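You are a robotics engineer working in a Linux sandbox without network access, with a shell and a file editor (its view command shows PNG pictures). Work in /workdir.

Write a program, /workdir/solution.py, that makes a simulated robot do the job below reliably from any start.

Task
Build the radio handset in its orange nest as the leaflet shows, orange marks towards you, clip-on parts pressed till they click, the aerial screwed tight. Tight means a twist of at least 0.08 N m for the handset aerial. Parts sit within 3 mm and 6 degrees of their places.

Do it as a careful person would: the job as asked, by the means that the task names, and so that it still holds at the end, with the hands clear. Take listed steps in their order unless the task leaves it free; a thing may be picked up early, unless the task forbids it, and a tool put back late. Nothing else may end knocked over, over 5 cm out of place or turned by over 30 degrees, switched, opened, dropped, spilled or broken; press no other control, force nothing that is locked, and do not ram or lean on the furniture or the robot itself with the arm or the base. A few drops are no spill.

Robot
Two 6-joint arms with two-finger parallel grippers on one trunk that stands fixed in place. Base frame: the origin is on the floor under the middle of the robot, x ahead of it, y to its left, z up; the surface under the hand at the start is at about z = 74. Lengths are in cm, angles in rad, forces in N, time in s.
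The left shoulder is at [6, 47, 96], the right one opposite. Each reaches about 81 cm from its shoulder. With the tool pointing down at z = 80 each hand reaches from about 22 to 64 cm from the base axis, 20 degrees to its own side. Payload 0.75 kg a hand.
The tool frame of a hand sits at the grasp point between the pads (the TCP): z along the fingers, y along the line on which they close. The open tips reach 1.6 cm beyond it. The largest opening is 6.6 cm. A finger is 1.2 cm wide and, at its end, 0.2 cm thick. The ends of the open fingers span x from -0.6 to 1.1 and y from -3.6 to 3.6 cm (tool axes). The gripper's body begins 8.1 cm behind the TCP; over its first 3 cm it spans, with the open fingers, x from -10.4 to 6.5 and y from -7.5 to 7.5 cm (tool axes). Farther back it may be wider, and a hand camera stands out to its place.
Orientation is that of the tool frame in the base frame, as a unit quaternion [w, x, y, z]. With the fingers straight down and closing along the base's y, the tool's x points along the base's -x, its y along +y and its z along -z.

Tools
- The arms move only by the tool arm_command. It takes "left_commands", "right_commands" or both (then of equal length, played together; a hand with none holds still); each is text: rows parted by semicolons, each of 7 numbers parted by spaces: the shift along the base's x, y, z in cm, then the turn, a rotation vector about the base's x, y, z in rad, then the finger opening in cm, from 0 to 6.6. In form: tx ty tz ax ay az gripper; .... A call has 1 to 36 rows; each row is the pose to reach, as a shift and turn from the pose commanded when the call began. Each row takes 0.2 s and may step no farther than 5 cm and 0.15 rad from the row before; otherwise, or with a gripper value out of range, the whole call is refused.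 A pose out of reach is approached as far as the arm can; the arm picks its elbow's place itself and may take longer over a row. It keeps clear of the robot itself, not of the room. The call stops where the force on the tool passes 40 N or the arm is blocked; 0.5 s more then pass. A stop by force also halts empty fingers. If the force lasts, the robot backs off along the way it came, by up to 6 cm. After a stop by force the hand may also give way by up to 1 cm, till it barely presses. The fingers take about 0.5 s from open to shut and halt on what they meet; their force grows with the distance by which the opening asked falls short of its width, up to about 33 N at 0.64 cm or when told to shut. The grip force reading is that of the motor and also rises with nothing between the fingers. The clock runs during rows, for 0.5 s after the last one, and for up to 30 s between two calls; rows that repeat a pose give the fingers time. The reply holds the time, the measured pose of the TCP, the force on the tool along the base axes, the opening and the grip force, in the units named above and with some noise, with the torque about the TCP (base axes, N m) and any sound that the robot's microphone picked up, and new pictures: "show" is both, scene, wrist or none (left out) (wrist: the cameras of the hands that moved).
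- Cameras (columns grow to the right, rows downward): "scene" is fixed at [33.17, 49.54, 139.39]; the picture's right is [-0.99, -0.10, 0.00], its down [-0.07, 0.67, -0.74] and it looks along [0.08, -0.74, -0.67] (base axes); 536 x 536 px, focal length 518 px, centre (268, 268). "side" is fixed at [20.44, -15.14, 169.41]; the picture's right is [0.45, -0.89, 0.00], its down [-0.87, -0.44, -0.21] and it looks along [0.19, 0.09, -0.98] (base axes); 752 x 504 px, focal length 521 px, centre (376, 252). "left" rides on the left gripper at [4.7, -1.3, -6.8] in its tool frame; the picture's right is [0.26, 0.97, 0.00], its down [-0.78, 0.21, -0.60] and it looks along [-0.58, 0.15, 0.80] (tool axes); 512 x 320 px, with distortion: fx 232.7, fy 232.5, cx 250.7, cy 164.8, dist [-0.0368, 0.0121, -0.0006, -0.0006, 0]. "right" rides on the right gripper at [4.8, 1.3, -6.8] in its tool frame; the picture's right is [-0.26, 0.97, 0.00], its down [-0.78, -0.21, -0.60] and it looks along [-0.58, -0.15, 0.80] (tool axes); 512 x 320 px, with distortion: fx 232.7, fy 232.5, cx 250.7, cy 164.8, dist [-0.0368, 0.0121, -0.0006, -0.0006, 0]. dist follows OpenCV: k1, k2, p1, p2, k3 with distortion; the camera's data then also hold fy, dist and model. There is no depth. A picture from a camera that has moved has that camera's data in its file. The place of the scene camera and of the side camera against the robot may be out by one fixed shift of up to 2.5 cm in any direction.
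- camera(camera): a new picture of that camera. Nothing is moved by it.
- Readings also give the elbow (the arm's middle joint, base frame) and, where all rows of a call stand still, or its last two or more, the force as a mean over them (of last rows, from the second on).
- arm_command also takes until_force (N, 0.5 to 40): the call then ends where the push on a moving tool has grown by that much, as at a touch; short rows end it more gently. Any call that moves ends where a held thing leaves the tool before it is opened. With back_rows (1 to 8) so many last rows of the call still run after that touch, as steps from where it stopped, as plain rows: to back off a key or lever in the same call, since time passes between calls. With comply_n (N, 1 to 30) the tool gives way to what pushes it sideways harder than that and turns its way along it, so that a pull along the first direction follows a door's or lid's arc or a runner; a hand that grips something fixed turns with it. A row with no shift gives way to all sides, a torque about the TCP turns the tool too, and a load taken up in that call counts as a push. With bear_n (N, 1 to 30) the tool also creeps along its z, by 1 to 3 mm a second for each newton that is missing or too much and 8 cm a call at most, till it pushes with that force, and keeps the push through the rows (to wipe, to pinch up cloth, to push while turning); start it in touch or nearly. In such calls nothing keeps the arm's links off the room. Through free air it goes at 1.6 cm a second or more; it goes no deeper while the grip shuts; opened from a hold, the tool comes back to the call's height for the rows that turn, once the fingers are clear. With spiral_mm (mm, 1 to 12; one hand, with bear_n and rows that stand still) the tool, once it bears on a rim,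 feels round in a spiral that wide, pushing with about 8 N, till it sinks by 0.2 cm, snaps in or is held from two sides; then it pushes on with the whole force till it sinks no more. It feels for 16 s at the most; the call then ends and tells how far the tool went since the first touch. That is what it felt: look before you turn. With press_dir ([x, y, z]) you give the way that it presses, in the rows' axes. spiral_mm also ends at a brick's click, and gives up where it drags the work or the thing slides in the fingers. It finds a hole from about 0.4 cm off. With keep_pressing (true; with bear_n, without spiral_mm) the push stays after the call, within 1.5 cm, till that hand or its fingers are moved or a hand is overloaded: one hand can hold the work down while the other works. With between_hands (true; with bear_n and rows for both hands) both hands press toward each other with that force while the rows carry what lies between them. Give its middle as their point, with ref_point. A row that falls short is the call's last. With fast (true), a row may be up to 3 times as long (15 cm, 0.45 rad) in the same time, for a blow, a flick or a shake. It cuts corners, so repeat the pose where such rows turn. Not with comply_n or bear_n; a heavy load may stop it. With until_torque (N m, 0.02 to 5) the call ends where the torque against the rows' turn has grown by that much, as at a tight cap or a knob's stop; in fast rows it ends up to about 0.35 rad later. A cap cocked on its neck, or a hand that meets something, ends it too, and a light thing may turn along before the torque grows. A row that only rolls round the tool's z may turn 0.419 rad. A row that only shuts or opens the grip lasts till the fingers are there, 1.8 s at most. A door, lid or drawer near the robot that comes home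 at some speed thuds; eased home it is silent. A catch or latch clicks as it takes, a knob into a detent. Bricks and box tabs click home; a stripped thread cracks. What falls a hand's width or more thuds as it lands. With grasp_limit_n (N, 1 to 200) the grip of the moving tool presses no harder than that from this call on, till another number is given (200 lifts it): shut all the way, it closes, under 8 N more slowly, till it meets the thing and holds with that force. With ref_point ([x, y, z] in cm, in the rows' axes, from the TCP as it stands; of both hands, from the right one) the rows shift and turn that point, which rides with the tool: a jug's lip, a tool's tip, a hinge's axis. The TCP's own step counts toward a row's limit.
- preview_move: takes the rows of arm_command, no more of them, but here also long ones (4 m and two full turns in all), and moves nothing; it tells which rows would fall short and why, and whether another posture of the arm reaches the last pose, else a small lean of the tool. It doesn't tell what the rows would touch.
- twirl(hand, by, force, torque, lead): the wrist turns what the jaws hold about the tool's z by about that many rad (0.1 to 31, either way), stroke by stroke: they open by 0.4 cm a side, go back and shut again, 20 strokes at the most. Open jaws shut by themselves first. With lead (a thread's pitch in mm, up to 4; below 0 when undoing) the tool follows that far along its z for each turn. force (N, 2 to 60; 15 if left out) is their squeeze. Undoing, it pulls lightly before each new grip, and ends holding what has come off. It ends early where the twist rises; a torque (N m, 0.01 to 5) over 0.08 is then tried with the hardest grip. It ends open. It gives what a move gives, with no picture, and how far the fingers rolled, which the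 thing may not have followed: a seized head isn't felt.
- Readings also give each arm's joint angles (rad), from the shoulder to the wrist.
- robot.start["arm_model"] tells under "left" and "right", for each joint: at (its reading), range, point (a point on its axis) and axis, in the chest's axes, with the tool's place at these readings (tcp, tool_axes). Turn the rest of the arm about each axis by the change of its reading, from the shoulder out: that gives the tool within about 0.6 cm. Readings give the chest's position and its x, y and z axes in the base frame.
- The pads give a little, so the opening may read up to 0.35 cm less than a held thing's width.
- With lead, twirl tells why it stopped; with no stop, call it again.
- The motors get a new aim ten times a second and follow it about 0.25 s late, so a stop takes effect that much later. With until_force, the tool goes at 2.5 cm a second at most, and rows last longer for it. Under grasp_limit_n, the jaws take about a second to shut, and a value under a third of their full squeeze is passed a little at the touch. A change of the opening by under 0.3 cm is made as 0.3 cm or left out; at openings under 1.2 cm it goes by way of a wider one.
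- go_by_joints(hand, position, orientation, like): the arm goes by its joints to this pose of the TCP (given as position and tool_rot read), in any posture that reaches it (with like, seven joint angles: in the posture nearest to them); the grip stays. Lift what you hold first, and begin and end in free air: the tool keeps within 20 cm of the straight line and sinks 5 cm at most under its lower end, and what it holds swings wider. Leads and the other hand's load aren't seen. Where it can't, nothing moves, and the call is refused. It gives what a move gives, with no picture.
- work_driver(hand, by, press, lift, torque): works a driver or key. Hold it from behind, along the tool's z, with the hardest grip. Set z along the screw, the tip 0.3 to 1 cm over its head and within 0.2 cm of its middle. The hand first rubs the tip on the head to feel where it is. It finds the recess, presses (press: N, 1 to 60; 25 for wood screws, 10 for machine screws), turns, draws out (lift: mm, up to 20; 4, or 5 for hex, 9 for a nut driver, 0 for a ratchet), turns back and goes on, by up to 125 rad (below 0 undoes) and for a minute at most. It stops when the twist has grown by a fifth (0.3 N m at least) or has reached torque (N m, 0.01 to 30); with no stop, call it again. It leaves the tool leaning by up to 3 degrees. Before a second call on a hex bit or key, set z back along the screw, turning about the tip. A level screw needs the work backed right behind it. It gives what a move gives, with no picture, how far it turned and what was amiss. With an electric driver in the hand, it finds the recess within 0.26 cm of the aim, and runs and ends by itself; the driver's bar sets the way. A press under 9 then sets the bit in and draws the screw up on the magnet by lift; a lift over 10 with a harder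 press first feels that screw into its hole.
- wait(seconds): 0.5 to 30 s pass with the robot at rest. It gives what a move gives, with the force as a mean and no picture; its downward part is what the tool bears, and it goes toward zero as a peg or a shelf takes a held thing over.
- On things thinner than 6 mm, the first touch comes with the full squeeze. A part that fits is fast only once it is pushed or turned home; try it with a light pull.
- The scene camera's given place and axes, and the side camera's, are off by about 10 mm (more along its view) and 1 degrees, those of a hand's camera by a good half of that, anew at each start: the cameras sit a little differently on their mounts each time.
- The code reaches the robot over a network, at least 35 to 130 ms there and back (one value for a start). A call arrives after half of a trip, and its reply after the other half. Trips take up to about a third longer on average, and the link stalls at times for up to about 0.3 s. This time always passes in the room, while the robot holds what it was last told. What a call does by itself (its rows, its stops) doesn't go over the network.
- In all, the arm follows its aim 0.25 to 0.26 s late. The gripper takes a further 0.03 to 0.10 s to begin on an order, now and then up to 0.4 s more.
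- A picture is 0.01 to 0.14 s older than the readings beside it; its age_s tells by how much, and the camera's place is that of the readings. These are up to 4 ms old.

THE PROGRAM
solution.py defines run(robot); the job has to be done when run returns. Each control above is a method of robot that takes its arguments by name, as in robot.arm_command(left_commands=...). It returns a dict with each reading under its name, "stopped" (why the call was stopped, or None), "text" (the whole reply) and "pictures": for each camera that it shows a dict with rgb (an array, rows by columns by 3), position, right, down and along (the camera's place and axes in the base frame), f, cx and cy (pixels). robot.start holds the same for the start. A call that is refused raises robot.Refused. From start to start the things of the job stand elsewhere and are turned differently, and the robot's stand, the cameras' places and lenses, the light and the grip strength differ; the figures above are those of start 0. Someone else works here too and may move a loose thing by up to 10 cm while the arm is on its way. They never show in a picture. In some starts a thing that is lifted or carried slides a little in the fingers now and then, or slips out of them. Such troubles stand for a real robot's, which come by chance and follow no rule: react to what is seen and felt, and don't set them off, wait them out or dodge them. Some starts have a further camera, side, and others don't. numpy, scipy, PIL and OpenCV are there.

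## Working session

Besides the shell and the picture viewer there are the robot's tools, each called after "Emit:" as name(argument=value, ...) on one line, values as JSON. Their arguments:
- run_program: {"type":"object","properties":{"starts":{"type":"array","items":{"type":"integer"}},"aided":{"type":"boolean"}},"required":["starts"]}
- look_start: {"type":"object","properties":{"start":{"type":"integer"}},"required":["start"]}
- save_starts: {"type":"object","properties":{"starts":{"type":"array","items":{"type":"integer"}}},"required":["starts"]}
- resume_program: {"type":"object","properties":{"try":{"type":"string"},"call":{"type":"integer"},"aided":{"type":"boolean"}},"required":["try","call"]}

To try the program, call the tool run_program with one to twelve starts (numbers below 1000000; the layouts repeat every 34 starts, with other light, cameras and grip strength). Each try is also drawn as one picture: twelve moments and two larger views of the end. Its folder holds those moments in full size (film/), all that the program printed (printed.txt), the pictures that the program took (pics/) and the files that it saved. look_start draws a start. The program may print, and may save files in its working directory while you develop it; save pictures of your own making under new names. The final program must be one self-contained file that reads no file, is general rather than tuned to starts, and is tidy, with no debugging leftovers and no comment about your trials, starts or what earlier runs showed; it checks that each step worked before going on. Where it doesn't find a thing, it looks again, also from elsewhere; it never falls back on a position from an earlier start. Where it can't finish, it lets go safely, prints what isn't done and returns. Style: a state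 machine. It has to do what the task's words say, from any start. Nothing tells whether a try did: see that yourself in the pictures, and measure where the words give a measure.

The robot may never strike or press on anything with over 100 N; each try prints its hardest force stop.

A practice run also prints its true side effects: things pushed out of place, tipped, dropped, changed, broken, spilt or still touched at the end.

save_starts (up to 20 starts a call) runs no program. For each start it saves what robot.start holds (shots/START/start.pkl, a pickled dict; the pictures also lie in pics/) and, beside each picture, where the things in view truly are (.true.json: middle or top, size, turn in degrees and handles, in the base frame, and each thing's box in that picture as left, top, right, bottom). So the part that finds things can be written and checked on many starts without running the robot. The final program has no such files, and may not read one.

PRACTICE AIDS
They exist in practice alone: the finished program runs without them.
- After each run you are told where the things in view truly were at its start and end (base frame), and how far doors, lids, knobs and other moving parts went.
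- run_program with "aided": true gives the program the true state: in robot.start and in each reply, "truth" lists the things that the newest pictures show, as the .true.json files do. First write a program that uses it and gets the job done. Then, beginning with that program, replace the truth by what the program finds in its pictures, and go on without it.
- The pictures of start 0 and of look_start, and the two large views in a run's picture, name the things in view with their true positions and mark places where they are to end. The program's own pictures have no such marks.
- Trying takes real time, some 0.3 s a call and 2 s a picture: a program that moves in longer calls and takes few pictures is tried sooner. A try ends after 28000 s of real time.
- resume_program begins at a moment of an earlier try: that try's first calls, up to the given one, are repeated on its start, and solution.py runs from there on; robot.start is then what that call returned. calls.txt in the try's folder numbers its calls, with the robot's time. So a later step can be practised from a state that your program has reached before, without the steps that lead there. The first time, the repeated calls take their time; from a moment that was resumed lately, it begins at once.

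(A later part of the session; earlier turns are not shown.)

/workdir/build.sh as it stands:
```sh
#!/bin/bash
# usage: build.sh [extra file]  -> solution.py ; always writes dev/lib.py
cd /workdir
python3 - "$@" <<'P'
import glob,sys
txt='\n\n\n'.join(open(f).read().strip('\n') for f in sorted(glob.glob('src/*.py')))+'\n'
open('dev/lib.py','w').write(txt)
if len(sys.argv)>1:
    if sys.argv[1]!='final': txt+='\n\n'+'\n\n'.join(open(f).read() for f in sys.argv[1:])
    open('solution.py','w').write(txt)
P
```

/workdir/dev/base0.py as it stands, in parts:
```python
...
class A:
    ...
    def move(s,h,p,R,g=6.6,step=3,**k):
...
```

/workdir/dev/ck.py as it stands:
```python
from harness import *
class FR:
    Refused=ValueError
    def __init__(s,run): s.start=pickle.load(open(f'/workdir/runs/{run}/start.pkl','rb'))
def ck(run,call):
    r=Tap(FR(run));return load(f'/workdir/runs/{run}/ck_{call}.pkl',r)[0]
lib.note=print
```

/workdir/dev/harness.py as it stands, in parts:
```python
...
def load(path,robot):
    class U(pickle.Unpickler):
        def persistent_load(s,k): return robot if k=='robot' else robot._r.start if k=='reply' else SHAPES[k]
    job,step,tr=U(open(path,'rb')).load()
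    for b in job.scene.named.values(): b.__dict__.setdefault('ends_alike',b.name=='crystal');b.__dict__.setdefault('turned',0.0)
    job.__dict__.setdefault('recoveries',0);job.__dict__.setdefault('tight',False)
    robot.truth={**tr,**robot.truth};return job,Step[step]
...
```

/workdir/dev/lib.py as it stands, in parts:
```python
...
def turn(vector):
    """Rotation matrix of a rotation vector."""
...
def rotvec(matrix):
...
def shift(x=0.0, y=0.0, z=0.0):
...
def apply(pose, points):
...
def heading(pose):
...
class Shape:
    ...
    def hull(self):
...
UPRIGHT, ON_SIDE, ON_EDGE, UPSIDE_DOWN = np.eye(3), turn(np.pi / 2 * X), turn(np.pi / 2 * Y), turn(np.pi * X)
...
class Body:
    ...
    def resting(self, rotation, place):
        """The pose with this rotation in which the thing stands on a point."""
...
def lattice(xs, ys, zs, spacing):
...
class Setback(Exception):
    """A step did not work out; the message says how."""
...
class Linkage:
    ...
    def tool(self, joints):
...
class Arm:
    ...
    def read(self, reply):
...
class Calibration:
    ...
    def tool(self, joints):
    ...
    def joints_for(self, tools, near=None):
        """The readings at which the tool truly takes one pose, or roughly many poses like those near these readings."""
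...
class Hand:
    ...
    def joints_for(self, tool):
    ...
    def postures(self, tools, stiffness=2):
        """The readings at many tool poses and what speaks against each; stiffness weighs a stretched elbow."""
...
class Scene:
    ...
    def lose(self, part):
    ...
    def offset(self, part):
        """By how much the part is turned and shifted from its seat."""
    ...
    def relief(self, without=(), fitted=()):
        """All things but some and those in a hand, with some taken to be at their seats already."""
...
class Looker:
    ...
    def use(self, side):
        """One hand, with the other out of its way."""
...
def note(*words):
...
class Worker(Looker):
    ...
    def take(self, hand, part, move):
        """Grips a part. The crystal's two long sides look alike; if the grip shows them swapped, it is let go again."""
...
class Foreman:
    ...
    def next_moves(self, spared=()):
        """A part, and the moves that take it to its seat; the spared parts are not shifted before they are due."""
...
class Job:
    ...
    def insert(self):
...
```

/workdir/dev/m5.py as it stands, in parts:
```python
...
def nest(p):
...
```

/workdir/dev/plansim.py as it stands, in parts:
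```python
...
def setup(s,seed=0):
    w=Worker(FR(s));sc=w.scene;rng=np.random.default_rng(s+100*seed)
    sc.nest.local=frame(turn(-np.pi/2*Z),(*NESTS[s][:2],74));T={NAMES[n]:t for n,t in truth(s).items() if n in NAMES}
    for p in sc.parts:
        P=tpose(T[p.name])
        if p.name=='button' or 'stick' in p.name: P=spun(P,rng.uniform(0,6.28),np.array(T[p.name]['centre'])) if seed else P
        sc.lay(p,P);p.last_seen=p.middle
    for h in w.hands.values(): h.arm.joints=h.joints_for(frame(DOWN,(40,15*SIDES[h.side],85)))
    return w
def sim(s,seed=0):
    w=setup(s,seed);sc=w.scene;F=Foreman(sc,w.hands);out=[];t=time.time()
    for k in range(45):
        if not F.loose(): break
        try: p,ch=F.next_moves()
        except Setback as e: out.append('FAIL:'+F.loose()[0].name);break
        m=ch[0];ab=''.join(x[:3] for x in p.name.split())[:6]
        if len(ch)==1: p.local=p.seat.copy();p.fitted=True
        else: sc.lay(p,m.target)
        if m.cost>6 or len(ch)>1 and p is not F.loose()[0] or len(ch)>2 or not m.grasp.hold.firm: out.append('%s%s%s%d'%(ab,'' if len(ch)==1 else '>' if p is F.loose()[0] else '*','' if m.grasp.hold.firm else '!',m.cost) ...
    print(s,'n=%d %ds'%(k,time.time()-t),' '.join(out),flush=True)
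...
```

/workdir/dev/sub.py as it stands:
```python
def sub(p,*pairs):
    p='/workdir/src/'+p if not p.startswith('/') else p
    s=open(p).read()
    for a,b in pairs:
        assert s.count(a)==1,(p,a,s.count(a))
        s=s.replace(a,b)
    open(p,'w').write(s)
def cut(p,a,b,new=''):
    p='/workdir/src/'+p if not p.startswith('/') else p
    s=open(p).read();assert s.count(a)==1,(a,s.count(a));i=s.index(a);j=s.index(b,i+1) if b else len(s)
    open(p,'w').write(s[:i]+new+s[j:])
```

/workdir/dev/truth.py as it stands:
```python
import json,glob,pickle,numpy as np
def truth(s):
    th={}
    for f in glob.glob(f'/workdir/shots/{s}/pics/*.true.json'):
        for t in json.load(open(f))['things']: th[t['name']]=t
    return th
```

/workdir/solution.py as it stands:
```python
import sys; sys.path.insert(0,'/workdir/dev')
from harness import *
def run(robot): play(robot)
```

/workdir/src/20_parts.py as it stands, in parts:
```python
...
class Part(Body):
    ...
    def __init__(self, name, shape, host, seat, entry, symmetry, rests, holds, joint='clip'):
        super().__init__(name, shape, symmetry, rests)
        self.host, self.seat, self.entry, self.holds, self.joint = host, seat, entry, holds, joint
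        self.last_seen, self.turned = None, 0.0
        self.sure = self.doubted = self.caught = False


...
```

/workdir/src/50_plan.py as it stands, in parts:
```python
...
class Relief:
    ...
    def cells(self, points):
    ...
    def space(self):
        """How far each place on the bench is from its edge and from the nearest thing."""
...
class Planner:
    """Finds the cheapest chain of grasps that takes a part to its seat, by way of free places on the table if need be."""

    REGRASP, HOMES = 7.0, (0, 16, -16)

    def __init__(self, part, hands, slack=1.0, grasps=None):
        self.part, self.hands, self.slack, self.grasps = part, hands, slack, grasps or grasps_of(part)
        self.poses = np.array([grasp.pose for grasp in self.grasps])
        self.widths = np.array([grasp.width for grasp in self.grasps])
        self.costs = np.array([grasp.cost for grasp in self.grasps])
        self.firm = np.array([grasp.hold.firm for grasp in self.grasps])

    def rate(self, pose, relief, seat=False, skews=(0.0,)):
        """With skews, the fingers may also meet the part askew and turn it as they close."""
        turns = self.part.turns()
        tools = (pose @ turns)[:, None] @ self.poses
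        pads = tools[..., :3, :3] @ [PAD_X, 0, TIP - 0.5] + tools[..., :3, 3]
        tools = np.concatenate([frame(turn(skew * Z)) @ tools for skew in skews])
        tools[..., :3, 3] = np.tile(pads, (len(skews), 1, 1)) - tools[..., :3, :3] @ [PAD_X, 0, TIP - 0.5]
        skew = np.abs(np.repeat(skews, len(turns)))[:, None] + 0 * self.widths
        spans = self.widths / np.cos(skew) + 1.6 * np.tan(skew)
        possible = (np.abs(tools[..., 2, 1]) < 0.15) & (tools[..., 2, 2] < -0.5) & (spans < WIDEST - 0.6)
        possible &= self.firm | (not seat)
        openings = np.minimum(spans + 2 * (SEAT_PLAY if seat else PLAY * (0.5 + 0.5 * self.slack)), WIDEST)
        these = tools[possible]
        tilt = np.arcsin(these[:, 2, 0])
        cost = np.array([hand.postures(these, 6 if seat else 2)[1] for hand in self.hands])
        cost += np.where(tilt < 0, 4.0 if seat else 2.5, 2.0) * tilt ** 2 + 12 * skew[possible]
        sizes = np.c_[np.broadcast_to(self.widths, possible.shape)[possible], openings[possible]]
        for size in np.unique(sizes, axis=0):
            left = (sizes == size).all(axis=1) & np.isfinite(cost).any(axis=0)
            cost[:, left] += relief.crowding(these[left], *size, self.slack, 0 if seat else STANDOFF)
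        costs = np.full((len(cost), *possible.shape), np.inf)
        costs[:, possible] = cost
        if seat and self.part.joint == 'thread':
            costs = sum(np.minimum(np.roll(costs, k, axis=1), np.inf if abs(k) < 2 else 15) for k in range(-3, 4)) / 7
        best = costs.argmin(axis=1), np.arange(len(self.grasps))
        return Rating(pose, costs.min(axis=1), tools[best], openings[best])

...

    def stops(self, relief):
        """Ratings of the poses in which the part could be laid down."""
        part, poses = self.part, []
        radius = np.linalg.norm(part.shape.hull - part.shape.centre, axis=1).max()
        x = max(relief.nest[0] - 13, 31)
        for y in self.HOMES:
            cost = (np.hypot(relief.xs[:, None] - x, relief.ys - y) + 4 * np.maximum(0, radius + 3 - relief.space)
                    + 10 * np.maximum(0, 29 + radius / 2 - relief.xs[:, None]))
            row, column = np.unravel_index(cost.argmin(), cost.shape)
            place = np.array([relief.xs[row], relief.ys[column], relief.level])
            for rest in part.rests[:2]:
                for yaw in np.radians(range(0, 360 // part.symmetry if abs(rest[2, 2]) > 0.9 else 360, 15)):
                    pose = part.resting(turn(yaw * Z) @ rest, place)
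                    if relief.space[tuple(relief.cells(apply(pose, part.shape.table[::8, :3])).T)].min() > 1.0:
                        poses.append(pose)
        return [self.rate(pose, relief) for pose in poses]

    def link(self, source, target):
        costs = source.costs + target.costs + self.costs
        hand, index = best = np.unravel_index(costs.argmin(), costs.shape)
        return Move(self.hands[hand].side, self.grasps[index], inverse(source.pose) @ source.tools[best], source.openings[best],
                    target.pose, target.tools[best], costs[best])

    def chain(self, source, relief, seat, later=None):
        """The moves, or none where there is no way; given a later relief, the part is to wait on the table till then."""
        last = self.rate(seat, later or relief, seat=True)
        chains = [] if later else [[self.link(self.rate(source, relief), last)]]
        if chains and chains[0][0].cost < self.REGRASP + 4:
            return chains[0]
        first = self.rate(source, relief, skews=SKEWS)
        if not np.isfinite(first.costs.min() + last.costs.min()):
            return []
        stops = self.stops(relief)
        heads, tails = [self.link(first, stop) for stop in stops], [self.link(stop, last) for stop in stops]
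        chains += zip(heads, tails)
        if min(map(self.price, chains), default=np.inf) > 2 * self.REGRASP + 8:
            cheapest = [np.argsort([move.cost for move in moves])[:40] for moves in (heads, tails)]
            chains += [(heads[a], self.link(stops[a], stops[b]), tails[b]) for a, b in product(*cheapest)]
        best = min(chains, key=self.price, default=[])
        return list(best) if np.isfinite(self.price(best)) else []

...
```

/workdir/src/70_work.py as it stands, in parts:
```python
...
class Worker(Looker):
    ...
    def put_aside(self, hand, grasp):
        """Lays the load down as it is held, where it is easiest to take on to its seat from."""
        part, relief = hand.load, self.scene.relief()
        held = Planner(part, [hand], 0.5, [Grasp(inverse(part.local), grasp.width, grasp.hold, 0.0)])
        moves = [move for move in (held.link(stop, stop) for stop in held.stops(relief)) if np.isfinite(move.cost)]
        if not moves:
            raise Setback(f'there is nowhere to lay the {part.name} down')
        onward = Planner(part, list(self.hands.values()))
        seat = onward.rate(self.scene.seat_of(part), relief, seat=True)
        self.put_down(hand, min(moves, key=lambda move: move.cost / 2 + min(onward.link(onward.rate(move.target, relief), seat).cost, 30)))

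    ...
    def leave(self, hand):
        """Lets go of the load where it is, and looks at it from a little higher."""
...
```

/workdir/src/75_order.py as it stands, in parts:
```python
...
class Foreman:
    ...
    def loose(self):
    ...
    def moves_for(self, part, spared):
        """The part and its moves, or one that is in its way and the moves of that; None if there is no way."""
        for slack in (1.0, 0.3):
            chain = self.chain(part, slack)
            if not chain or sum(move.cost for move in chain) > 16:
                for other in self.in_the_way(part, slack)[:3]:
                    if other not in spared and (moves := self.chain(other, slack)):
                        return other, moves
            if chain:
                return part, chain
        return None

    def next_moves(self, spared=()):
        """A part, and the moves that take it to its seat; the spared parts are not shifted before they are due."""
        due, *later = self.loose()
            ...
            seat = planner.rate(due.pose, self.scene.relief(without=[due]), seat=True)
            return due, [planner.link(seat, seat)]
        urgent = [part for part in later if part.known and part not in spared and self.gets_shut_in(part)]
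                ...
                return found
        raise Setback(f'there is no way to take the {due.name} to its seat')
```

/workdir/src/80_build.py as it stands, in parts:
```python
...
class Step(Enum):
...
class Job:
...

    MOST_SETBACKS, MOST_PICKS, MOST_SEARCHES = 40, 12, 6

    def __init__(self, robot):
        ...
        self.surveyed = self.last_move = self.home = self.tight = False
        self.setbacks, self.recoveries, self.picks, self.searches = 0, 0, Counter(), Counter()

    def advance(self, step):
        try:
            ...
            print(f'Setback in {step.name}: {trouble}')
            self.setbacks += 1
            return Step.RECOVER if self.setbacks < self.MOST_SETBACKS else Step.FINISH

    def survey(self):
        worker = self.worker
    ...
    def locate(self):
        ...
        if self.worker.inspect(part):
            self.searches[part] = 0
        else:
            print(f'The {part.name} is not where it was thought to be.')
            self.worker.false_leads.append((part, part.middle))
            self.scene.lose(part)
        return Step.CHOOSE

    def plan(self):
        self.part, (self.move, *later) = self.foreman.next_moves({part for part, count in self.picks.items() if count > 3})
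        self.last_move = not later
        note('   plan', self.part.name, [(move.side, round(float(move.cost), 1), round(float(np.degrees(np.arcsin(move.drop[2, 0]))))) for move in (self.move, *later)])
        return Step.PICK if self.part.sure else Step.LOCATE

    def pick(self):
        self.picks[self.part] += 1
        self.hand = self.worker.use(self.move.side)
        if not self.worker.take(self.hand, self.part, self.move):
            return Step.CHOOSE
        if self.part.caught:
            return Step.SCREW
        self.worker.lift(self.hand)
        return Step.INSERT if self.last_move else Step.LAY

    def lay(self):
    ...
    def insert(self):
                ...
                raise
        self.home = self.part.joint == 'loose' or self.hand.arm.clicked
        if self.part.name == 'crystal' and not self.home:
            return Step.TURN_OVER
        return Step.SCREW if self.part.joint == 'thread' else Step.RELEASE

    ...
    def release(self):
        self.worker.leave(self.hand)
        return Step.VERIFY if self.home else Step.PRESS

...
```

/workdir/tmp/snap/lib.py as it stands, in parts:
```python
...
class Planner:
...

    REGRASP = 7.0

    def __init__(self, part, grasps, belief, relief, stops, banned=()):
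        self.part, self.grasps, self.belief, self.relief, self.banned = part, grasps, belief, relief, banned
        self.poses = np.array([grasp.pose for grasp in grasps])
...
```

```bash
cd /workdir/dev; cat > /tmp/t.py <<'P'
import sys; sys.path.insert(0,'/workdir/dev')
from rv import *
import re
for d in sorted(glob.glob('/workdir/runs/03[89]*')):
    run=d.split('/')[-1];t=open(d+'/notes.txt').read();out=[]
    for st,c in re.findall(r'== (\w+) crystal call (\d+)',t):
        if st in('PICK','INSERT','TURN_OVER','RELEASE','LAY'):
            try: j=ck(run,int(c))
            except Exception as e: continue
            x=j.robot.truth['crystal'];p=j.scene.named['crystal'];out.append('%s%s y%d t%d z%.1f'%(st[:3],c,x['yaw'],x['tilt'],x['centre'][2]))
    print(run[-7:],' | '.join(out[:14]))
print(x)
P
OPENBLAS_NUM_THREADS=1 python3 /tmp/t.py; python3 - <<'P'
import sys; sys.path.insert(0,'/workdir/dev')
from truth import truth
print([(truth(k)['radio crystal']['yaw'],truth(k)['radio crystal']['tilt']) for k in range(12)])
P
```

```text
start13 PIC70 y80 t90 z74.4 | LAY75 y80 t90 z74.4 | PIC80 y80 t90 z74.4 | INS85 y80 t90 z74.4 | TUR92 y80 t90 z74.4 | PIC98 y80 t90 z74.4 | LAY104 y80 t90 z74.4 | PIC109 y80 t90 z74.4 | INS115 y80 t90 z74.4 | REL119 y80 t90 z74.4
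start37 PIC83 y89 t90 z74.4 | LAY88 y89 t90 z74.4 | PIC93 y89 t90 z74.4 | INS100 y89 t90 z74.4 | TUR107 y89 t90 z74.4 | PIC113 y89 t90 z74.4 | PIC117 y89 t90 z74.4 | PIC120 y89 t90 z74.4 | PIC123 y89 t90 z74.4 | PIC126 y89 t90 z74.4 | INS132 y89 t90 z74.4 | REL137 y89 t90 z74.4
start44 PIC118 y50 t90 z74.4 | LAY124 y50 t90 z74.4 | PIC130 y50 t90 z74.4 | INS135 y50 t90 z74.4 | REL139 y50 t90 z74.4
start57 PIC83 y-149 t90 z74.4 | INS88 y-149 t90 z74.4 | REL94 y-149 t90 z74.4
start36 PIC79 y176 t90 z74.4 | PIC85 y176 t90 z74.4 | LAY90 y176 t90 z74.4 | PIC96 y176 t90 z74.4 | INS102 y176 t90 z74.4 | REL116 y176 t90 z74.4
start40 PIC65 y-30 t90 z74.4 | PIC73 y-30 t90 z74.4 | INS80 y-30 t90 z74.4 | TUR87 y-30 t90 z74.4 | PIC93 y-30 t90 z74.4 | INS99 y-30 t90 z74.4 | TUR118 y-30 t90 z74.4 | PIC124 y-30 t90 z74.4 | INS129 y-30 t90 z74.4 | REL135 y-30 t90 z74.4
start53 PIC76 y105 t90 z74.4 | PIC83 y105 t90 z74.4 | LAY88 y105 t90 z74.4 | PIC93 y105 t90 z74.4 | INS100 y105 t90 z74.4 | TUR107 y105 t90 z74.4 | PIC119 y105 t90 z74.4 | PIC129 y105 t90 z74.4 | PIC141 y105 t90 z74.4
start78 
{'name': 'radio crystal', 'centre': [33.6, -12.9, 74.4], 'size': [1.3, 0.8, 1.4], 'yaw': 105.0, 'tilt': 90, 'foot_top_z': [74.0, 74.8]}
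[(-35.0, 90), (138.0, 90), (176.0, 90), (89.0, 90), (19.0, 90), (34.0, 90), (-30.0, 90), (77.0, 90), (-49.0, 90), (33.0, 90), (50.0, 90), (-2.0, 90)]
```

```bash
cd /workdir/dev; sed -i 's/^    r=Tap(FR(run));return load/    r=Tap(FR(run));r.truth={};return load/' ck.py; OPENBLAS_NUM_THREADS=1 python3 /tmp/t.py
```

```text
start13 PIC70 y80 t90 z74.4 | LAY75 y79 t90 z75.8 | PIC80 y105 t90 z74.4 | INS85 y107 t90 z75.8 | TUR92 y-90 t167 z77.7 | PIC98 y-180 t90 z74.4 | LAY104 y180 t90 z76.1 | PIC109 y0 t90 z74.4 | INS115 y2 t90 z75.7 | REL119 y90 t2 z77.7
start37 PIC83 y89 t90 z74.4 | LAY88 y90 t89 z75.8 | PIC93 y105 t90 z74.4 | INS100 y106 t90 z75.8 | TUR107 y-90 t180 z77.7 | PIC113 y120 t90 z74.4 | PIC117 y120 t90 z74.4 | PIC120 y120 t90 z74.4 | PIC123 y120 t90 z74.4 | PIC126 y120 t90 z74.4 | INS132 y121 t90 z75.7 | REL137 y90 t1 z77.7
start44 PIC118 y50 t90 z74.4 | LAY124 y51 t90 z75.8 | PIC130 y-90 t90 z74.4 | INS135 y-89 t90 z75.8 | REL139 y90 t0 z77.7
start57 PIC83 y-149 t90 z74.4 | INS88 y-150 t90 z75.8 | REL94 y91 t1 z77.7
start36 PIC79 y176 t90 z74.4 | PIC85 y176 t90 z74.4 | LAY90 y176 t91 z75.7 | PIC96 y-75 t90 z74.4 | INS102 y-76 t90 z75.7 | REL116 y90 t2 z77.7
start40 PIC65 y-30 t90 z74.4 | PIC73 y-30 t90 z74.4 | INS80 y-33 t92 z75.8 | TUR87 y89 t8 z78.0 | PIC93 y-32 t90 z74.4 | INS99 y-29 t90 z75.9 | TUR118 y-90 t179 z77.9 | PIC124 y135 t90 z74.4 | INS129 y136 t89 z75.8 | REL135 y91 t1 z77.7
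start53 PIC76 y105 t90 z74.4 | PIC83 y103 t90 z74.4 | LAY88 y104 t90 z75.8 | PIC93 y104 t90 z74.4 | INS100 y104 t90 z75.9 | TUR107 y-90 t179 z78.7 | PIC119 y-86 t124 z77.8 | PIC129 y-88 t59 z77.7 | PIC141 y31 t90 z74.4
start78 
{'name': 'radio crystal', 'centre': [54.7, -6.1, 74.4], 'size': [1.3, 0.8, 1.4], 'yaw': 31.0, 'tilt': 90, 'foot_top_z': [74.0, 74.8]}
```

```bash
cd /workdir; grep -v "^   \[v" runs/039_start36/notes.txt | sed -n '/== PICK case/,/== INSERT case/p;/== INSERT cover/,/== VERIFY aerial/p' | cut -c1-150 | head -120; cat runs/039_start36/replies.txt | grep -A12 "^# 2[0-9][0-9] " | grep -B3 -A8 "left the tool" | cut -c1-220
```

```text
== PICK case call 21 t 126 cpu 100
   see nest:0.64 case:0.11 | [-0. -0.  0.  0. -0.  0.]
>> Setback in PICK: the case is not where it was
== RECOVER case call 22 t 148 cpu 102
== LOCATE case call 23 t 152 cpu 102
   see nest:0.75 board:0.70 yellow cap:0.73 case:0.16 | [-0.    0.    0.    0.01 -0.01  0.01]
   inspect case 0.16 0.62 0.36 [ 0.01 -0.01 -0.    3.55 -4.4  -0.01]
== PLAN case call 24 t 154 cpu 109
   plan case [('left', 1.5, 15)]
== PICK case call 24 t 154 cpu 109
   see case:0.70 nest:0.92 yellow cap:0.92 | [-0.    0.   -0.    0.01  0.04  0.03]
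   miss [ 0.04 -0.04 -0.04]
   width 5.71 of 5.8 miss [ 0.07 -0.19 -0.03] 32.7
   see case:0.71 yellow cap:0.95 | [-0.    0.   -0.    0.1  -0.01  0.04]
== INSERT case call 29 t 170 cpu 112
== INSERT cover call 173 t 604 cpu 237
   vantage [-6.  -0.1  1.1]
   see blue stick:0.80 board:0.81 nest:0.98 cover:0.65 | [-0.01  0.01  0.01 -0.   -0.01 -0.  ]
   see cover:0.73 lens:0.96 | [-0.   -0.01  0.    0.02 -0.01  0.05]
   peck [0. 0.] [-0.07  0.04  0.21] [-0.08  0.12  0.08] [ 0.2 -1.4  8. ] False 5.73
   press 16 [-0.08  0.15  0.03] [ 6.4 -4.1 14.6] False
   press 22 [-0.01  0.17 -0.03] [10.5 -6.9 22. ] False
   press 28 [-0.    0.22 -0.1 ] [ 2.  -3.7 28.6] False
   press 33 [-0.02  0.29 -0.25] [10.3 -8.6 32.8] False
== RELEASE cover call 182 t 623 cpu 241
   see nest:0.78 cover:0.90 blue stick:0.92 lens:0.92 | [ 0.    0.01  0.   -0.04 -0.01  0.06]
   seated off [ 0.    0.01  0.   -0.04 -0.01  0.06]
== PRESS cover call 185 t 626 cpu 242
   push 0.5 16.0
   landed [-0.1  -0.    0.07]
   press 14 [-0.12 -0.   -0.01] [-2.2  0.8 11.9] False
   press 21 [-0.1   0.08 -0.09] [ 4.5 -3.8 20.8] False
   HEARD snap
   press 27 [-0.08  0.06 -0.16] [11.9 -8.3 29.1] True
== VERIFY cover call 191 t 637 cpu 243
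>> The cover is fitted.
   truth [51.6, 7.1, 77.8] -90.0 0
== LOCATE aerial call 191 t 637 cpu 243
   see nest:0.70 aerial:0.89 blue cap:0.88 | [ 0.   -0.   -0.02  0.02 -0.05 -0.01]
   inspect aerial 0.89 0.9 0.58 [ 0.   -0.01 -0.04  0.08 -0.01 -0.23]
== PLAN aerial call 193 t 650 cpu 244
   plan aerial [('right', 13.3, -45)]
== PICK aerial call 193 t 650 cpu 257
   see aerial:0.82 blue cap:0.90 | [ 0.    0.    0.   -0.02 -0.02  0.01]
   miss [-0.08 -0.01 -0.03]
   width 1.85 of 1.9 miss [-0.04 -0.02 -0.06] 32.9
   see aerial:0.74 blue cap:0.86 | [ 0.    0.04 -0.   -0.08  0.   -0.03]
== INSERT aerial call 198 t 675 cpu 258
   vantage [0.  0.  0.3]
   see cover:0.89 aerial:0.78 button:0.91 blue stick:0.68 yellow stick:0.68 | [ 0.    0.01 -0.   -0.02  0.    0.  ]
   peck [0. 0.] [-0.01  0.17  0.94] [-0.03  0.21  0.83] [6.1 9.6 7.1] False 1.85
   peck [0. 0.] [-0.08 -0.09  0.66] [-0.1  -0.17  0.36] [1.  2.  6.5] False 1.85
== SCREW aerial call 203 t 687 cpu 261
   sweep 0.9000000000000004 -0.19999999999999996
   stroke 0.19 0.2 [ 0.06  0.04 -0.01  0.15] [0. 0. 0. 0.]  
   stroke 1.1 1.3 [0.1  0.03 0.22 0.1 ] [0. 0. 0. 0.]  
   stroke 1.09 2.4 [0.05 0.04 0.08 0.1 ] [0. 0. 0. 0.]  
   stroke 1.09 3.5 [ 0.    0.03 -0.01  0.17] [-0.08 -0.01 -0.16  0.07]  
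   stroke 1.09 4.6 [0.1  0.04 0.01 0.22] [ 0.04  0.01 -0.07  0.12]  balked
   stroke 0.69 5.3 [-0.15 -0.03 -0.43  0.18] [-0.2  -0.06 -0.51  0.08] firm balked
   stroke 0.7 6.0 [-0.1  -0.03 -0.21  0.1 ] [-0.15 -0.06 -0.29  0.  ] firm balked
   stroke 0.69 6.6 [-0.04 -0.03  0.01  0.19] [-0.09 -0.06 -0.07  0.09] firm 
   stroke 1.1 7.7 [0.03 0.02 0.28 0.21] [-0.02 -0.01  0.2   0.11]  balked
   stroke 0.69 8.4 [-0.16 -0.04 -0.37  0.17] [-0.21 -0.07 -0.44  0.07] firm balked
   stroke 0.7 9.1 [-0.02 -0.01 -0.24  0.16] [-0.07 -0.04 -0.32  0.06] firm balked
   stroke 0.69 9.8 [-0.1  -0.04 -0.21  0.15] [-0.15 -0.07 -0.29  0.05] firm balked
   stroke 0.7 10.5 [-0.04  0.04  0.08  0.08] [-0.09  0.01  0.01 -0.02] firm 
   stroke 1.1 11.6 [0.13 0.17 0.55 0.07] [ 0.08  0.14  0.47 -0.03]  balked
   stroke 0.69 12.3 [-0.17 -0.05 -0.31  0.12] [-0.22 -0.08 -0.39  0.02] firm balked
   stroke 0.7 13.0 [-0.05 -0.   -0.16  0.06] [-0.1  -0.03 -0.24 -0.04] firm 
   stroke 1.09 14.1 [0.07 0.02 0.12 0.17] [ 0.01 -0.01  0.04  0.07]  
   stroke 1.09 15.2 [-0.04  0.   -0.03  0.12] [-0.1  -0.02 -0.13 -0.02]  
   stroke 1.1 16.3 [0.04 0.04 0.11 0.18] [-0.01  0.02  0.03  0.06]  
   stroke 1.09 17.4 [0.04 0.04 0.   0.18] [-0.    0.01 -0.08  0.01]  
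   stroke 1.09 18.5 [ 0.09  0.04 -0.04  0.17] [ 0.05  0.01 -0.04  0.  ]  
   stroke 0.69 19.2 [-0.13 -0.03 -0.5   0.26] [-0.17 -0.08 -0.5   0.09] firm balked
   STOP stopped in row 4 (right hand): the torque grew by the amount asked; the commanded pose is 
   stroke 0.31 19.5 [ 0.1   0.06 -0.14 -0.19] [ 0.06  0.02 -0.14 -0.36] firm balked
   STOP stopped in row 4 (right hand): the held thing left the tool; the commanded pose is now the
   HEARD pop
>> Setback in SCREW: the right arm was stopped: stopped in row 4 (right hand): the held thing left the tool; the commanded pose is now the measured on
== RECOVER aerial call 250 t 836 cpu 263
   HEARD snap
   see cover:0.90 yellow stick:0.74 button:0.90 blue stick:0.71 aerial:0.79 | [ 0.   -0.   -0.   -0.03 -0.01  0.01]
   seated off [ 0.   -0.    0.   -0.02 -0.    0.02]
== LOCATE aerial call 255 t 843 cpu 264
   see cover:0.93 nest:0.71 aerial:0.91 blue stick:0.82 yellow stick:0.77 button:0.53 | [-0.    0.   -0.    0.07 -0.01 -0.02]
   inspect aerial 0.91 0.91 0.6 [-0.    0.   -0.02  0.14 -0.   -0.16]
== PLAN aerial call 256 t 848 cpu 266
   plan aerial [('left', 2.3, -22)]
== PICK aerial call 256 t 848 cpu 267
   see cover:0.81 nest:0.74 aerial:0.72 button:0.82 blue stick:0.62 yellow stick:0.49 | [-0.    0.    0.    0.02 -0.03 -0.02]
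   miss [ 0.07 -0.06  0.08]
   width 1.84 of 1.9 miss [ 0.07 -0.05 -0.02] 32.8
== SCREW aerial call 261 t 866 cpu 269
   sweep 0.6000000000000001 -0.7999999999999998
   stroke 0.8 20.3 [-0.04  0.11 -0.29  0.26] [0. 0. 0. 0.]  
   STOP stopped in row 6 (left hand): the torque grew by the amount asked; the commanded pose is n
   stroke 0.69 21.0 [-0.03  0.14 -0.32  0.04] [0. 0. 0. 0.] firm balked
   STOP stopped in row 4 (left hand): the torque grew by the amount asked; the commanded pose is n
   stroke 0.28 21.2 [ 0.02 -0.03 -0.28 -0.32] [0. 0. 0. 0.] firm balked
== RELEASE aerial call 266 t 880 cpu 269
   see cover:0.67 nest:0.67 aerial:0.71 blue stick:0.85 button:0.85 yellow stick:0.63 | [ 0.    0.   -0.    0.02  0.01 -0.01]
   seated off [ 0.    0.   -0.    0.01  0.01 -0.01]
== VERIFY aerial call 270 t 887 cpu 272
```

```bash
cd /workdir; cat dev/rp.py; python3 dev/rp.py 039_start36 right 243 254; sed -n '/^# 249 /,/^# 253 /p' runs/039_start36/replies.txt | grep -v "^left\|elbow\|joint" | cut -c1-250; grep "^ *\(248\|249\|250\|251\|252\)\b" runs/039_start36/calls.txt | cut -c1-1500
```

```text
import re,sys
t=open(f'/workdir/runs/{sys.argv[1]}/replies.txt').read().split('# ');side=sys.argv[2];a,b=map(int,sys.argv[3:5])
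for k in t:
    m=re.match(r'(\d+) ',k)
    if m and a<=int(m[1])<=b: print(m[1],' '.join(re.sub(r'^\w+_|wrist_|joint ','',l)[:70] for l in k.split('\n') if l.startswith((side+'_pos',side+'_wrist',side+'_joint a','t:',side+'_width','stopped','heard'))))
243 t: 817.1 position: [53.52, 5.75, 82.79] force: [-0.3, -0.8, 2.3] width: 1.9 angles: [0.696, 1.133, 0.0, 0.7, 0.817, 0.756, -1.164]
244 t: 820.8 position: [52.31, 6.28, 81.9] force: [-5.4, -10.5, 10.2] width: 1.9 angles: [0.976, 1.108, 0.0, 0.745, -0.705, 0.71, 1.073]
245 t: 824.1 position: [53.02, 5.53, 81.97] force: [-9.2, -7.8, 1.1] width: 1.85 angles: [0.792, 0.995, 0.0, 0.993, 0.496, 0.361, -0.593]
246 t: 826.7 position: [52.1, 6.19, 81.44] force: [-4.8, -10.6, 7.6] width: 1.85 angles: [0.977, 1.105, 0.0, 0.77, -0.717, 0.695, 1.091]
247 t: 829.7 position: [52.99, 5.59, 82.36] force: [-10.3, -9.7, 1.5] width: 1.87 angles: [0.794, 0.99, 0.0, 0.991, 0.485, 0.365, -0.583]
248 t: 831.5 position: [52.73, 5.91, 82.14] force: [6.1, 10.5, 0.6] width: 1.87 angles: [0.878, 0.991, 0.0, 0.991, -0.325, 0.344, 0.457] stopped in row 4 (right hand): the torque grew by the amount asked; th
249 t: 834.2 position: [52.8, 5.33, 81.79] force: [-5.5, -4.1, 0.0] width: 1.77 angles: [0.794, 0.986, 0.0, 1.014, 0.49, 0.351, -0.592]
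250 t: 836.4 position: [51.52, 5.96, 81.04] force: [2.2, 3.6, 2.3] width: 0.0 angles: [0.906, 0.997, 0.0, 1.002, -0.435, 0.384, 0.593] heard: pop stopped in row 4 (right hand): the held thing left the tool; the comma
251 t: 837.2 position: [51.52, 5.96, 81.04] force: [2.9, 4.1, 1.5] width: 0.0 angles: [0.906, 0.995, 0.0, 1.004, -0.435, 0.384, 0.593]
252 t: 838.4 position: [51.1, 6.37, 81.16] force: [1.5, 2.0, -0.2] width: 0.78 angles: [0.915, 0.995, 0.0, 1.004, -0.435, 0.38, 0.593] heard: snap
253 t: 839.8 position: [50.97, 6.34, 83.85] force: [4.5, 5.3, -6.2] width: 0.8 angles: [0.913, 0.944, 0.0, 1.005, -0.374, 0.428, 0.531]
254 t: 841.7 position: [50.96, 6.32, 83.88] force: [-2.0, -3.8, -0.2] width: 0.8 angles: [0.915, 0.942, 0.0, 1.005, -0.374, 0.431, 0.532]
# 249 arm_command {'grasp_limit_n': 25} 
t: 834.2
right_position: [52.8, 5.33, 81.79]
right_tool_rot: [0.355, -0.435, 0.803, 0.202]
right_wrist_force: [-5.5, -4.1, 0.0]
right_mean force: [-6.37, -4.56, -0.18]
right_ft_torque: [0.05, -0.07, -0.1]
right_width: 1.77
right_gripper_force: 22.8
# 250 arm_command {'grasp_limit_n': 25, 'until_torque': np.float64(0.14)} 
t: 836.4
right_position: [51.52, 5.96, 81.04]
right_tool_rot: [0.367, -0.295, 0.871, 0.138]
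right_wrist_force: [2.2, 3.6, 2.3]
right_ft_torque: [-0.15, 0.12, -0.05]
right_width: 0.0
right_gripper_force: 25.1
heard: pop
stopped in row 4 (right hand): the held thing left the tool; the commanded pose is now the measured one
# 251 arm_command {} 
t: 837.2
right_position: [51.52, 5.96, 81.04]
right_tool_rot: [0.367, -0.295, 0.871, 0.138]
right_wrist_force: [2.9, 4.1, 1.5]
right_mean force: [2.25, 3.44, 1.02]
right_ft_torque: [-0.17, 0.07, -0.05]
right_width: 0.0
right_gripper_force: 25.6
# 252 arm_command {'grasp_limit_n': 200.0} 
t: 838.4
right_position: [51.1, 6.37, 81.16]
right_tool_rot: [0.367, -0.299, 0.87, 0.141]
right_wrist_force: [1.5, 2.0, -0.2]
right_mean force: [1.57, 2.92, 0.6]
right_ft_torque: [-0.05, -0.03, 0.07]
right_width: 0.78
right_gripper_force: 0.1
heard: snap
# 253 arm_command {'show': 'wrist'} 
248 831.5 s arm_command
249 834.2 s arm_command
250 836.4 s arm_command
251 837.2 s arm_command
252 838.4 s arm_command
```

```bash
cd /workdir/dev; cat > _e.py <<'P'
from sub import *
cut('50_plan.py','    def stops(','    def link(','''    def stops(self, relief, homes, rests):
        """Ratings of the poses in which the part could be laid down, on the free places nearest to some homes."""
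        part, poses = self.part, []
        places = relief.nest + lattice((-19, 12), (-26, 32), (0, 0), 1.0)
        block = lattice(*np.c_[part.shape.hull.min(axis=0), part.shape.hull.max(axis=0)], 1.5)
        ways = [np.hypot(places[:, 0] - max(relief.nest[0] + x, 31), places[:, 1] - y) for x, y in homes]
        for rest in rests:
            for yaw in np.radians(range(0, 360 // part.symmetry if abs(rest[2, 2]) > 0.99 else 360, 15)):
                pose = part.resting(turn(yaw * Z) @ rest, 0 * Z)
                footprint = np.unique(apply(pose, block).round(1) * [1, 1, 0], axis=0)
                room = relief.space[tuple(relief.cells(places[:, None] + footprint).T)].min(axis=0)
                cost = np.where(room > 0.8, 4 * np.maximum(0, 2.8 - room), np.inf) + 10 * np.maximum(0, 28.5 - places[:, 0] - footprint[:, 0].min())
                poses += [shift(*places[k]) @ pose for k in {(cost + way).argmin() for way in ways} if np.isfinite(cost[k])]
        return [self.rate(pose, relief) for pose in poses]

''')
cut('50_plan.py','        stops = self.stops(relief)','        best = min(chains','''        stops = []
        for homes in self.HOMES:
            stops += self.stops(relief, homes, self.part.rests[:2])
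            heads, tails = [self.link(first, stop) for stop in stops], [self.link(stop, last) for stop in stops]
            chains += zip(heads, tails)
            if min(map(self.price, chains), default=np.inf) > 2 * self.REGRASP + 8:
                cheapest = [np.argsort([move.cost for move in moves])[:40] for moves in (heads, tails)]
                chains += [(heads[a], self.link(stops[a], stops[b]), tails[b]) for a, b in product(*cheapest)]
            if min(map(self.price, chains), default=np.inf) < first.costs.min() + last.costs.min() + 2 * self.REGRASP + 8:
                break
''')
sub('50_plan.py',("    REGRASP, HOMES = 7.0, (0, 16, -16)\n","""    REGRASP = 7.0
    # Where parts are best laid down, and where else: x from the nest, y from the robot.
    HOMES = (((-13, 0), (-13, 16), (-13, -16)), ((-2, 22), (-2, -20), (-13, 28), (-13, -26)))
"""),
("""        cost = np.array([hand.postures(these, 6 if seat else 2)[1] for hand in self.hands])
""","""        joints, cost = map(np.array, zip(*(hand.postures(these, 6 if seat else 2) for hand in self.hands)))
        if self.part.caught:
            cost += 3 * np.abs(tilt) / np.maximum(np.sin(joints[..., 4]), 0.1)
"""),
("        if seat and self.part.joint == 'thread':","        if self.part.caught:"))
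cut('70_work.py','        moves = [move for move in (held.link','        onward = ','''        level = [turn(rotvec(UPSIDE_DOWN))] * (part.name == 'crystal')
        for homes, rests in product(held.HOMES, ([*part.rests, *level], [part.pose[:3, :3]])):
            moves = [move for stop in held.stops(relief, homes, rests) if np.isfinite((move := held.link(stop, stop)).cost)]
            if moves:
                break
        else:
            raise Setback(f'there is nowhere to lay the {part.name} down')
'''.replace("        level = [turn(rotvec(UPSIDE_DOWN))] * (part.name == 'crystal')\n","        steady = part.rests + (UPSIDE_DOWN,) * (part.name == 'crystal')\n").replace("[*part.rests, *level]","steady").replace("for homes, rests in product(held.HOMES, (steady, [part.pose[:3, :3]]))","for rests, homes in product((steady, [part.pose[:3, :3]]), held.HOMES)"))
sub('80_build.py',
("        self.home = self.part.joint == 'loose' or self.hand.arm.clicked\n        if self.part.name == 'crystal' and not self.home:\n            return Step.TURN_OVER\n        return Step.SCREW if self.part.joint == 'thread' else Step.RELEASE",
 "        self.home = self.part.joint == 'loose' or self.part.joint == 'clip' and self.hand.arm.clicked\n        return Step.TURN_OVER if self.part.name == 'crystal' and not self.home else Step.RELEASE"),
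("        self.worker.leave(self.hand)\n        return Step.VERIFY if self.home else Step.PRESS",
 "        \"\"\"A thread that has only caught is gripped anew, in the way that is best for turning.\"\"\"\n        self.worker.leave(self.hand)\n        return Step.VERIFY if self.home else Step.CHOOSE if self.part.caught else Step.PRESS"),
("            self.searches[part] = 0\n","            self.searches[part] = 0\n            part.caught &= np.linalg.norm(self.scene.offset(part) * [3, 3, 0, 1, 1, 0.3]) < 0.6\n"))
P
python3 _e.py; rm _e.py; cd ..; ./build.sh; sed -n '/def put_aside/,/def turn_over/p' src/70_work.py; cd dev; cat > /tmp/t.py <<'P'
import sys; sys.path.insert(0,'/workdir/dev')
from rv import *
job=ck('039_start78',58);t=time.process_time()
p,ch=job.foreman.next_moves();print(p.name,[(m.side,round(m.cost,1),m.target[:3,3].round(1),round(np.degrees(heading(m.target)))) for m in ch],time.process_time()-t)
job=ck('039_start53',109);w=job.worker;w.put_down=lambda h,m:print('aside',m.cost,m.target.round(2));t=time.process_time();w.put_aside(job.hand,job.move.grasp);print(time.process_time()-t)
job=ck('039_start36',256);p,ch=job.foreman.next_moves();print(p.name,[(m.side,round(m.cost,1),np.degrees(np.arcsin(m.drop[2,0])),job.worker.hands[m.side].joints_for(m.drop)) for m in ch])
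P
OPENBLAS_NUM_THREADS=1 python3 /tmp/t.py
```

```text
    def put_aside(self, hand, grasp):
        """Lays the load down as it is held, where it is easiest to take on to its seat from."""
        part, relief = hand.load, self.scene.relief()
        held = Planner(part, [hand], 0.5, [Grasp(inverse(part.local), grasp.width, grasp.hold, 0.0)])
        steady = part.rests + (UPSIDE_DOWN,) * (part.name == 'crystal')
        for rests, homes in product((steady, [part.pose[:3, :3]]), held.HOMES):
            moves = [move for stop in held.stops(relief, homes, rests) if np.isfinite((move := held.link(stop, stop)).cost)]
            if moves:
                break
        else:
            raise Setback(f'there is nowhere to lay the {part.name} down')
        onward = Planner(part, list(self.hands.values()))
        seat = onward.rate(self.scene.seat_of(part), relief, seat=True)
        self.put_down(hand, min(moves, key=lambda move: move.cost / 2 + min(onward.link(onward.rate(move.target, relief), seat).cost, 30)))

    def turn_over(self, hand, grasp):
case [('left', np.float64(1.3), array([42. ,  5. , 74.1]), -75), ('right', np.float64(3.0), array([52. , -3. , 74.6]), -90)] 9.741894566000001Traceback (most recent call last):
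  File "/tmp/t.py", line 5, in <module>
    job=ck('039_start53',109);w=job.worker;w.put_down=lambda h,m:print('aside',m.cost,m.target.round(2));t=time.process_time();w.put_aside(job.hand,job.move.grasp);print(time.process_time()-t)
                                                                                                                               ~~~~~~~~~~~^^^^^^^^^^^^^^^^^^^^^^^^^
  File "/workdir/dev/lib.py", line 2123, in put_aside
    raise Setback(f'there is nowhere to lay the {part.name} down')
lib.Setback: there is nowhere to lay the crystal down
```

```bash
cd /workdir/dev; cat > _e.py <<'P'
from sub import *
sub('50_plan.py',("    def stops(self, relief, homes, rests):","    def stops(self, relief, homes, rests, height=0.0):"),("part.resting(turn(yaw * Z) @ rest, 0 * Z)","part.resting(turn(yaw * Z) @ rest, height * Z)"))
sub('70_work.py',("""        for rests, homes in product((steady, [part.pose[:3, :3]]), held.HOMES):
            moves = [move for stop in held.stops(relief, homes, rests) if""","""        for (rests, height), homes in product(((steady, 0.0), (steady, 0.3), (steady, 0.7), ([part.pose[:3, :3]], 1.2)), held.HOMES):
            moves = [move for stop in held.stops(relief, homes, rests, height) if"""))
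P
python3 _e.py; rm _e.py; cd ..; ./build.sh; cd dev; OPENBLAS_NUM_THREADS=1 python3 /tmp/t.py
```

```text
case [('left', np.float64(1.3), array([42. ,  5. , 74.1]), -75), ('right', np.float64(3.0), array([52. , -3. , 74.6]), -90)] 11.874760034
aside 5.558021229750725 [[-0.71 -0.    0.71 32.78]
 [ 0.71 -0.    0.71 15.38]
 [ 0.    1.    0.   74.91]
 [ 0.    0.    0.    1.  ]]
4.637924956999999
aerial [('left', np.float64(4.6), np.float64(-14.910163712760774), array([ 0.699,  0.955,  0.883, -0.008,  1.068,  0.094]))]
```

```bash
cd /workdir/dev; cat > _e.py <<'P'
from sub import *
sub('20_parts.py',("self.last_seen, self.turned = None, 0.0","self.last_seen, self.turned, self.mishaps = None, 0.0, []"))
sub('50_plan.py',("        sizes = np.c_[","""        for tool in self.part.mishaps:
            cost += 3 * (np.einsum('nij,ij->n', these[:, :3, :3], tool[:3, :3]) > 2.93) * (np.linalg.norm((these - tool)[:, :3, 3], axis=1) < 5)
        sizes = np.c_["""))
sub('75_order.py',("for slack in (1.0, 0.3):","for slack in (1.0, 0.3, 0.05):"),
("        raise Setback(f'there is no way to take the {due.name} to its seat')","        return due, []"),
('"""A part, and the moves that take it to its seat; the spared','"""A part, and the moves that take it to its seat, if there is a way; the spared'))
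sub('80_build.py',
("    MOST_SETBACKS, MOST_PICKS, MOST_SEARCHES = 40, 12, 6","    MOST_SETBACKS, MOST_PICKS, MOST_SEARCHES, MOST_DEAD_ENDS = 40, 16, 6, 4"),
("self.setbacks, self.recoveries, self.picks, self.searches = 0, 0, Counter(), Counter()","self.setbacks = self.recoveries = self.dead_ends = self.failed_picks = 0\n        self.picks, self.searches = Counter(), Counter()"),
("            self.setbacks += 1\n","            self.setbacks += 1\n            if step in (Step.PICK, Step.INSERT, Step.SCREW):\n                self.part.mishaps.append(self.hand.pose)\n"),
("""            print(f'The {part.name} is not where it was thought to be.')
            self.worker.false_leads.append((part, part.middle))
            self.scene.lose(part)
        return Step.CHOOSE
""","""            self.give_up_place(f'The {part.name} is not where it was thought to be.')
        return Step.CHOOSE

    def give_up_place(self, reason):
        \"\"\"The part is to be sought anew, and first elsewhere.\"\"\"
        print(reason)
        self.worker.false_leads.append((self.part, self.part.middle))
        self.scene.lose(self.part)
        self.failed_picks = 0
"""),
("""        self.part, (self.move, *later) = self.foreman.next_moves({part for part, count in self.picks.items() if count > 3})
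        self.last_move = not later
        note('   plan', self.part.name, [(move.side, round(float(move.cost), 1), round(float(np.degrees(np.arcsin(move.drop[2, 0]))))) for move in (self.move, *later)])
""","""        self.part, moves = self.foreman.next_moves({part for part, count in self.picks.items() if count > 3})
        note('   plan', self.part.name, [(move.side, round(float(move.cost), 1), round(float(np.degrees(np.arcsin(move.drop[2, 0]))))) for move in moves])
        if not moves or self.failed_picks >= 3:
            self.dead_ends += not moves
            self.give_up_place(f'The {self.part.name} cannot be taken from where it seems to be.')
            return Step.CHOOSE if self.dead_ends < self.MOST_DEAD_ENDS else Step.FINISH
        self.move, self.last_move = moves[0], len(moves) == 1
"""),
("""        self.picks[self.part] += 1
        self.hand = self.worker.use(self.move.side)
        if not self.worker.take(self.hand, self.part, self.move):
            return Step.CHOOSE
""","""        self.picks[self.part] += 1
        self.failed_picks += 1
        self.hand = self.worker.hands[self.move.side]
        if not self.worker.take(self.worker.use(self.move.side), self.part, self.move):
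            return Step.CHOOSE
        self.failed_picks = 0
"""))
sub('75_order.py',("            return due, [planner.link(seat, seat)]","            return due, [move for move in [planner.link(seat, seat)] if np.isfinite(move.cost)]"))
P
python3 _e.py; rm _e.py; cd ..; ./build.sh; cd dev; python3 - <<'P'
import re
s=open('plansim.py').read()
s=s.replace("        try: p,ch=F.next_moves()\n        except Setback as e: out.append('FAIL:'+F.loose()[0].name);break\n","        p,ch=F.next_moves({q for q in sc.parts if N[q]>3});N[p]+=1\n        if not ch: out.append('FAIL:'+p.name);break\n")
s=s.replace("out=[];t=time.time()","out=[];t=time.time();N=Counter()")
s=s.replace("        sc.lay(p,P);p.last","        if seed: P=shift(*rng.normal(0,.12,2))@P\n        sc.lay(p,P);p.last")
s=s.replace("        if len(ch)==1: p.local","        if len(ch)==1 and p.joint=='thread' and not p.caught: p.local=p.seat.copy();p.caught=True;continue\n        if len(ch)==1: p.local")
open('plansim.py','w').write(s)
s=open('harness.py').read()
s=s.replace("b.__dict__.setdefault('turned',0.0)","b.__dict__.setdefault('turned',0.0);b.__dict__.setdefault('mishaps',[]);b.clear_share=.7 if b.name=='crystal' else .58")
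s=s.replace("job.__dict__.setdefault('tight',False)","job.__dict__.setdefault('tight',False);job.__dict__.setdefault('dead_ends',0);job.__dict__.setdefault('failed_picks',0);job.scene.nest.fitted=True")
open('harness.py','w').write(s)
P
export OPENBLAS_NUM_THREADS=1; (python3 plansim.py 1 $(seq 0 2 33) > /tmp/p1.txt 2>&1 &) ; (python3 plansim.py 1 $(seq 1 2 33) > /tmp/p2.txt 2>&1 &); sleep 570; cat /tmp/p1.txt /tmp/p2.txt
```

```text
0 n=15 39s boa10 cry11
2 n=17 34s cry7 yelsti7
4 n=16 40s cry7 but8 cov>!8 blucap8
6 n=15 33s cry7 but6 cov>!9
8 n=19 65s len*3 blucap*1 cry7 but>12
10 n=19 71s aer*2 bat*15 blucap*5 cry8 but>13 blusti9 yelsti7 aer7
12 n=15 40s cry9 but6 blusti10 yelsti6
14 n=13 18s cry7 blusti7 cov6
16 n=17 60s blucap*1 cry7 aer*0 blusti>!7 yelsti7 cov7
18 n=13 19s cry8 but6
20 n=18 53s blusti*5 but*15 cry8 but6
22 n=17 41s cry7 blusti>7 yelsti9 cov>!10
24 n=13 19s cry9 yelsti6
1 n=14 27s cry7 yelcap8
3 n=17 36s cry7 cov>!19
5 n=14 31s cry13 blusti6 cov>!9 aer8 blucap6
7 n=16 43s cry7
9 n=15 44s cry7 yelsti11 cov>!8
11 n=13 24s cry7 but6 cov6
13 n=16 43s cry7
15 n=15 37s cry8 but6 blusti6
17 n=13 29s cry11 but6 blusti6
19 n=19 73s cry7 aer*1 yelsti>!13 blucap8
21 n=14 24s cry7 blusti6
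23 n=16 43s cry9 but7 cov>!13 aer7
25 n=16 36s cry7 but6
27 n=17 48s cry7 but11 blusti7 cov>!14 aer8 blucap6
```

```bash
cd /workdir; pgrep -af plansim; tail -n 5 /tmp/p1.txt; tail -n 5 /tmp/p2.txt; grep -c FAIL /tmp/p1.txt /tmp/p2.txt; cat solution.py; ls runs | tail -5
```

```text
24 n=13 19s cry9 yelsti6
26 n=15 35s cry9 but6 cov>!10
28 n=15 26s yelcap*8 cry8 but6 yelsti6 cov8
30 n=18 60s bat6 cry7 blucap8
32 n=14 25s cry7 but8 blusti6
25 n=16 36s cry7 but6
27 n=17 48s cry7 but11 blusti7 cov>!14 aer8 blucap6
29 n=17 50s cry7 but>12
31 n=16 41s cry7 but6
33 n=16 40s cry8 but7
/tmp/p1.txt:0
/tmp/p2.txt:0
import sys; sys.path.insert(0,'/workdir/dev')
from harness import *
def run(robot): play(robot)
038_start57
039_start36
039_start40
039_start53
039_start78
```

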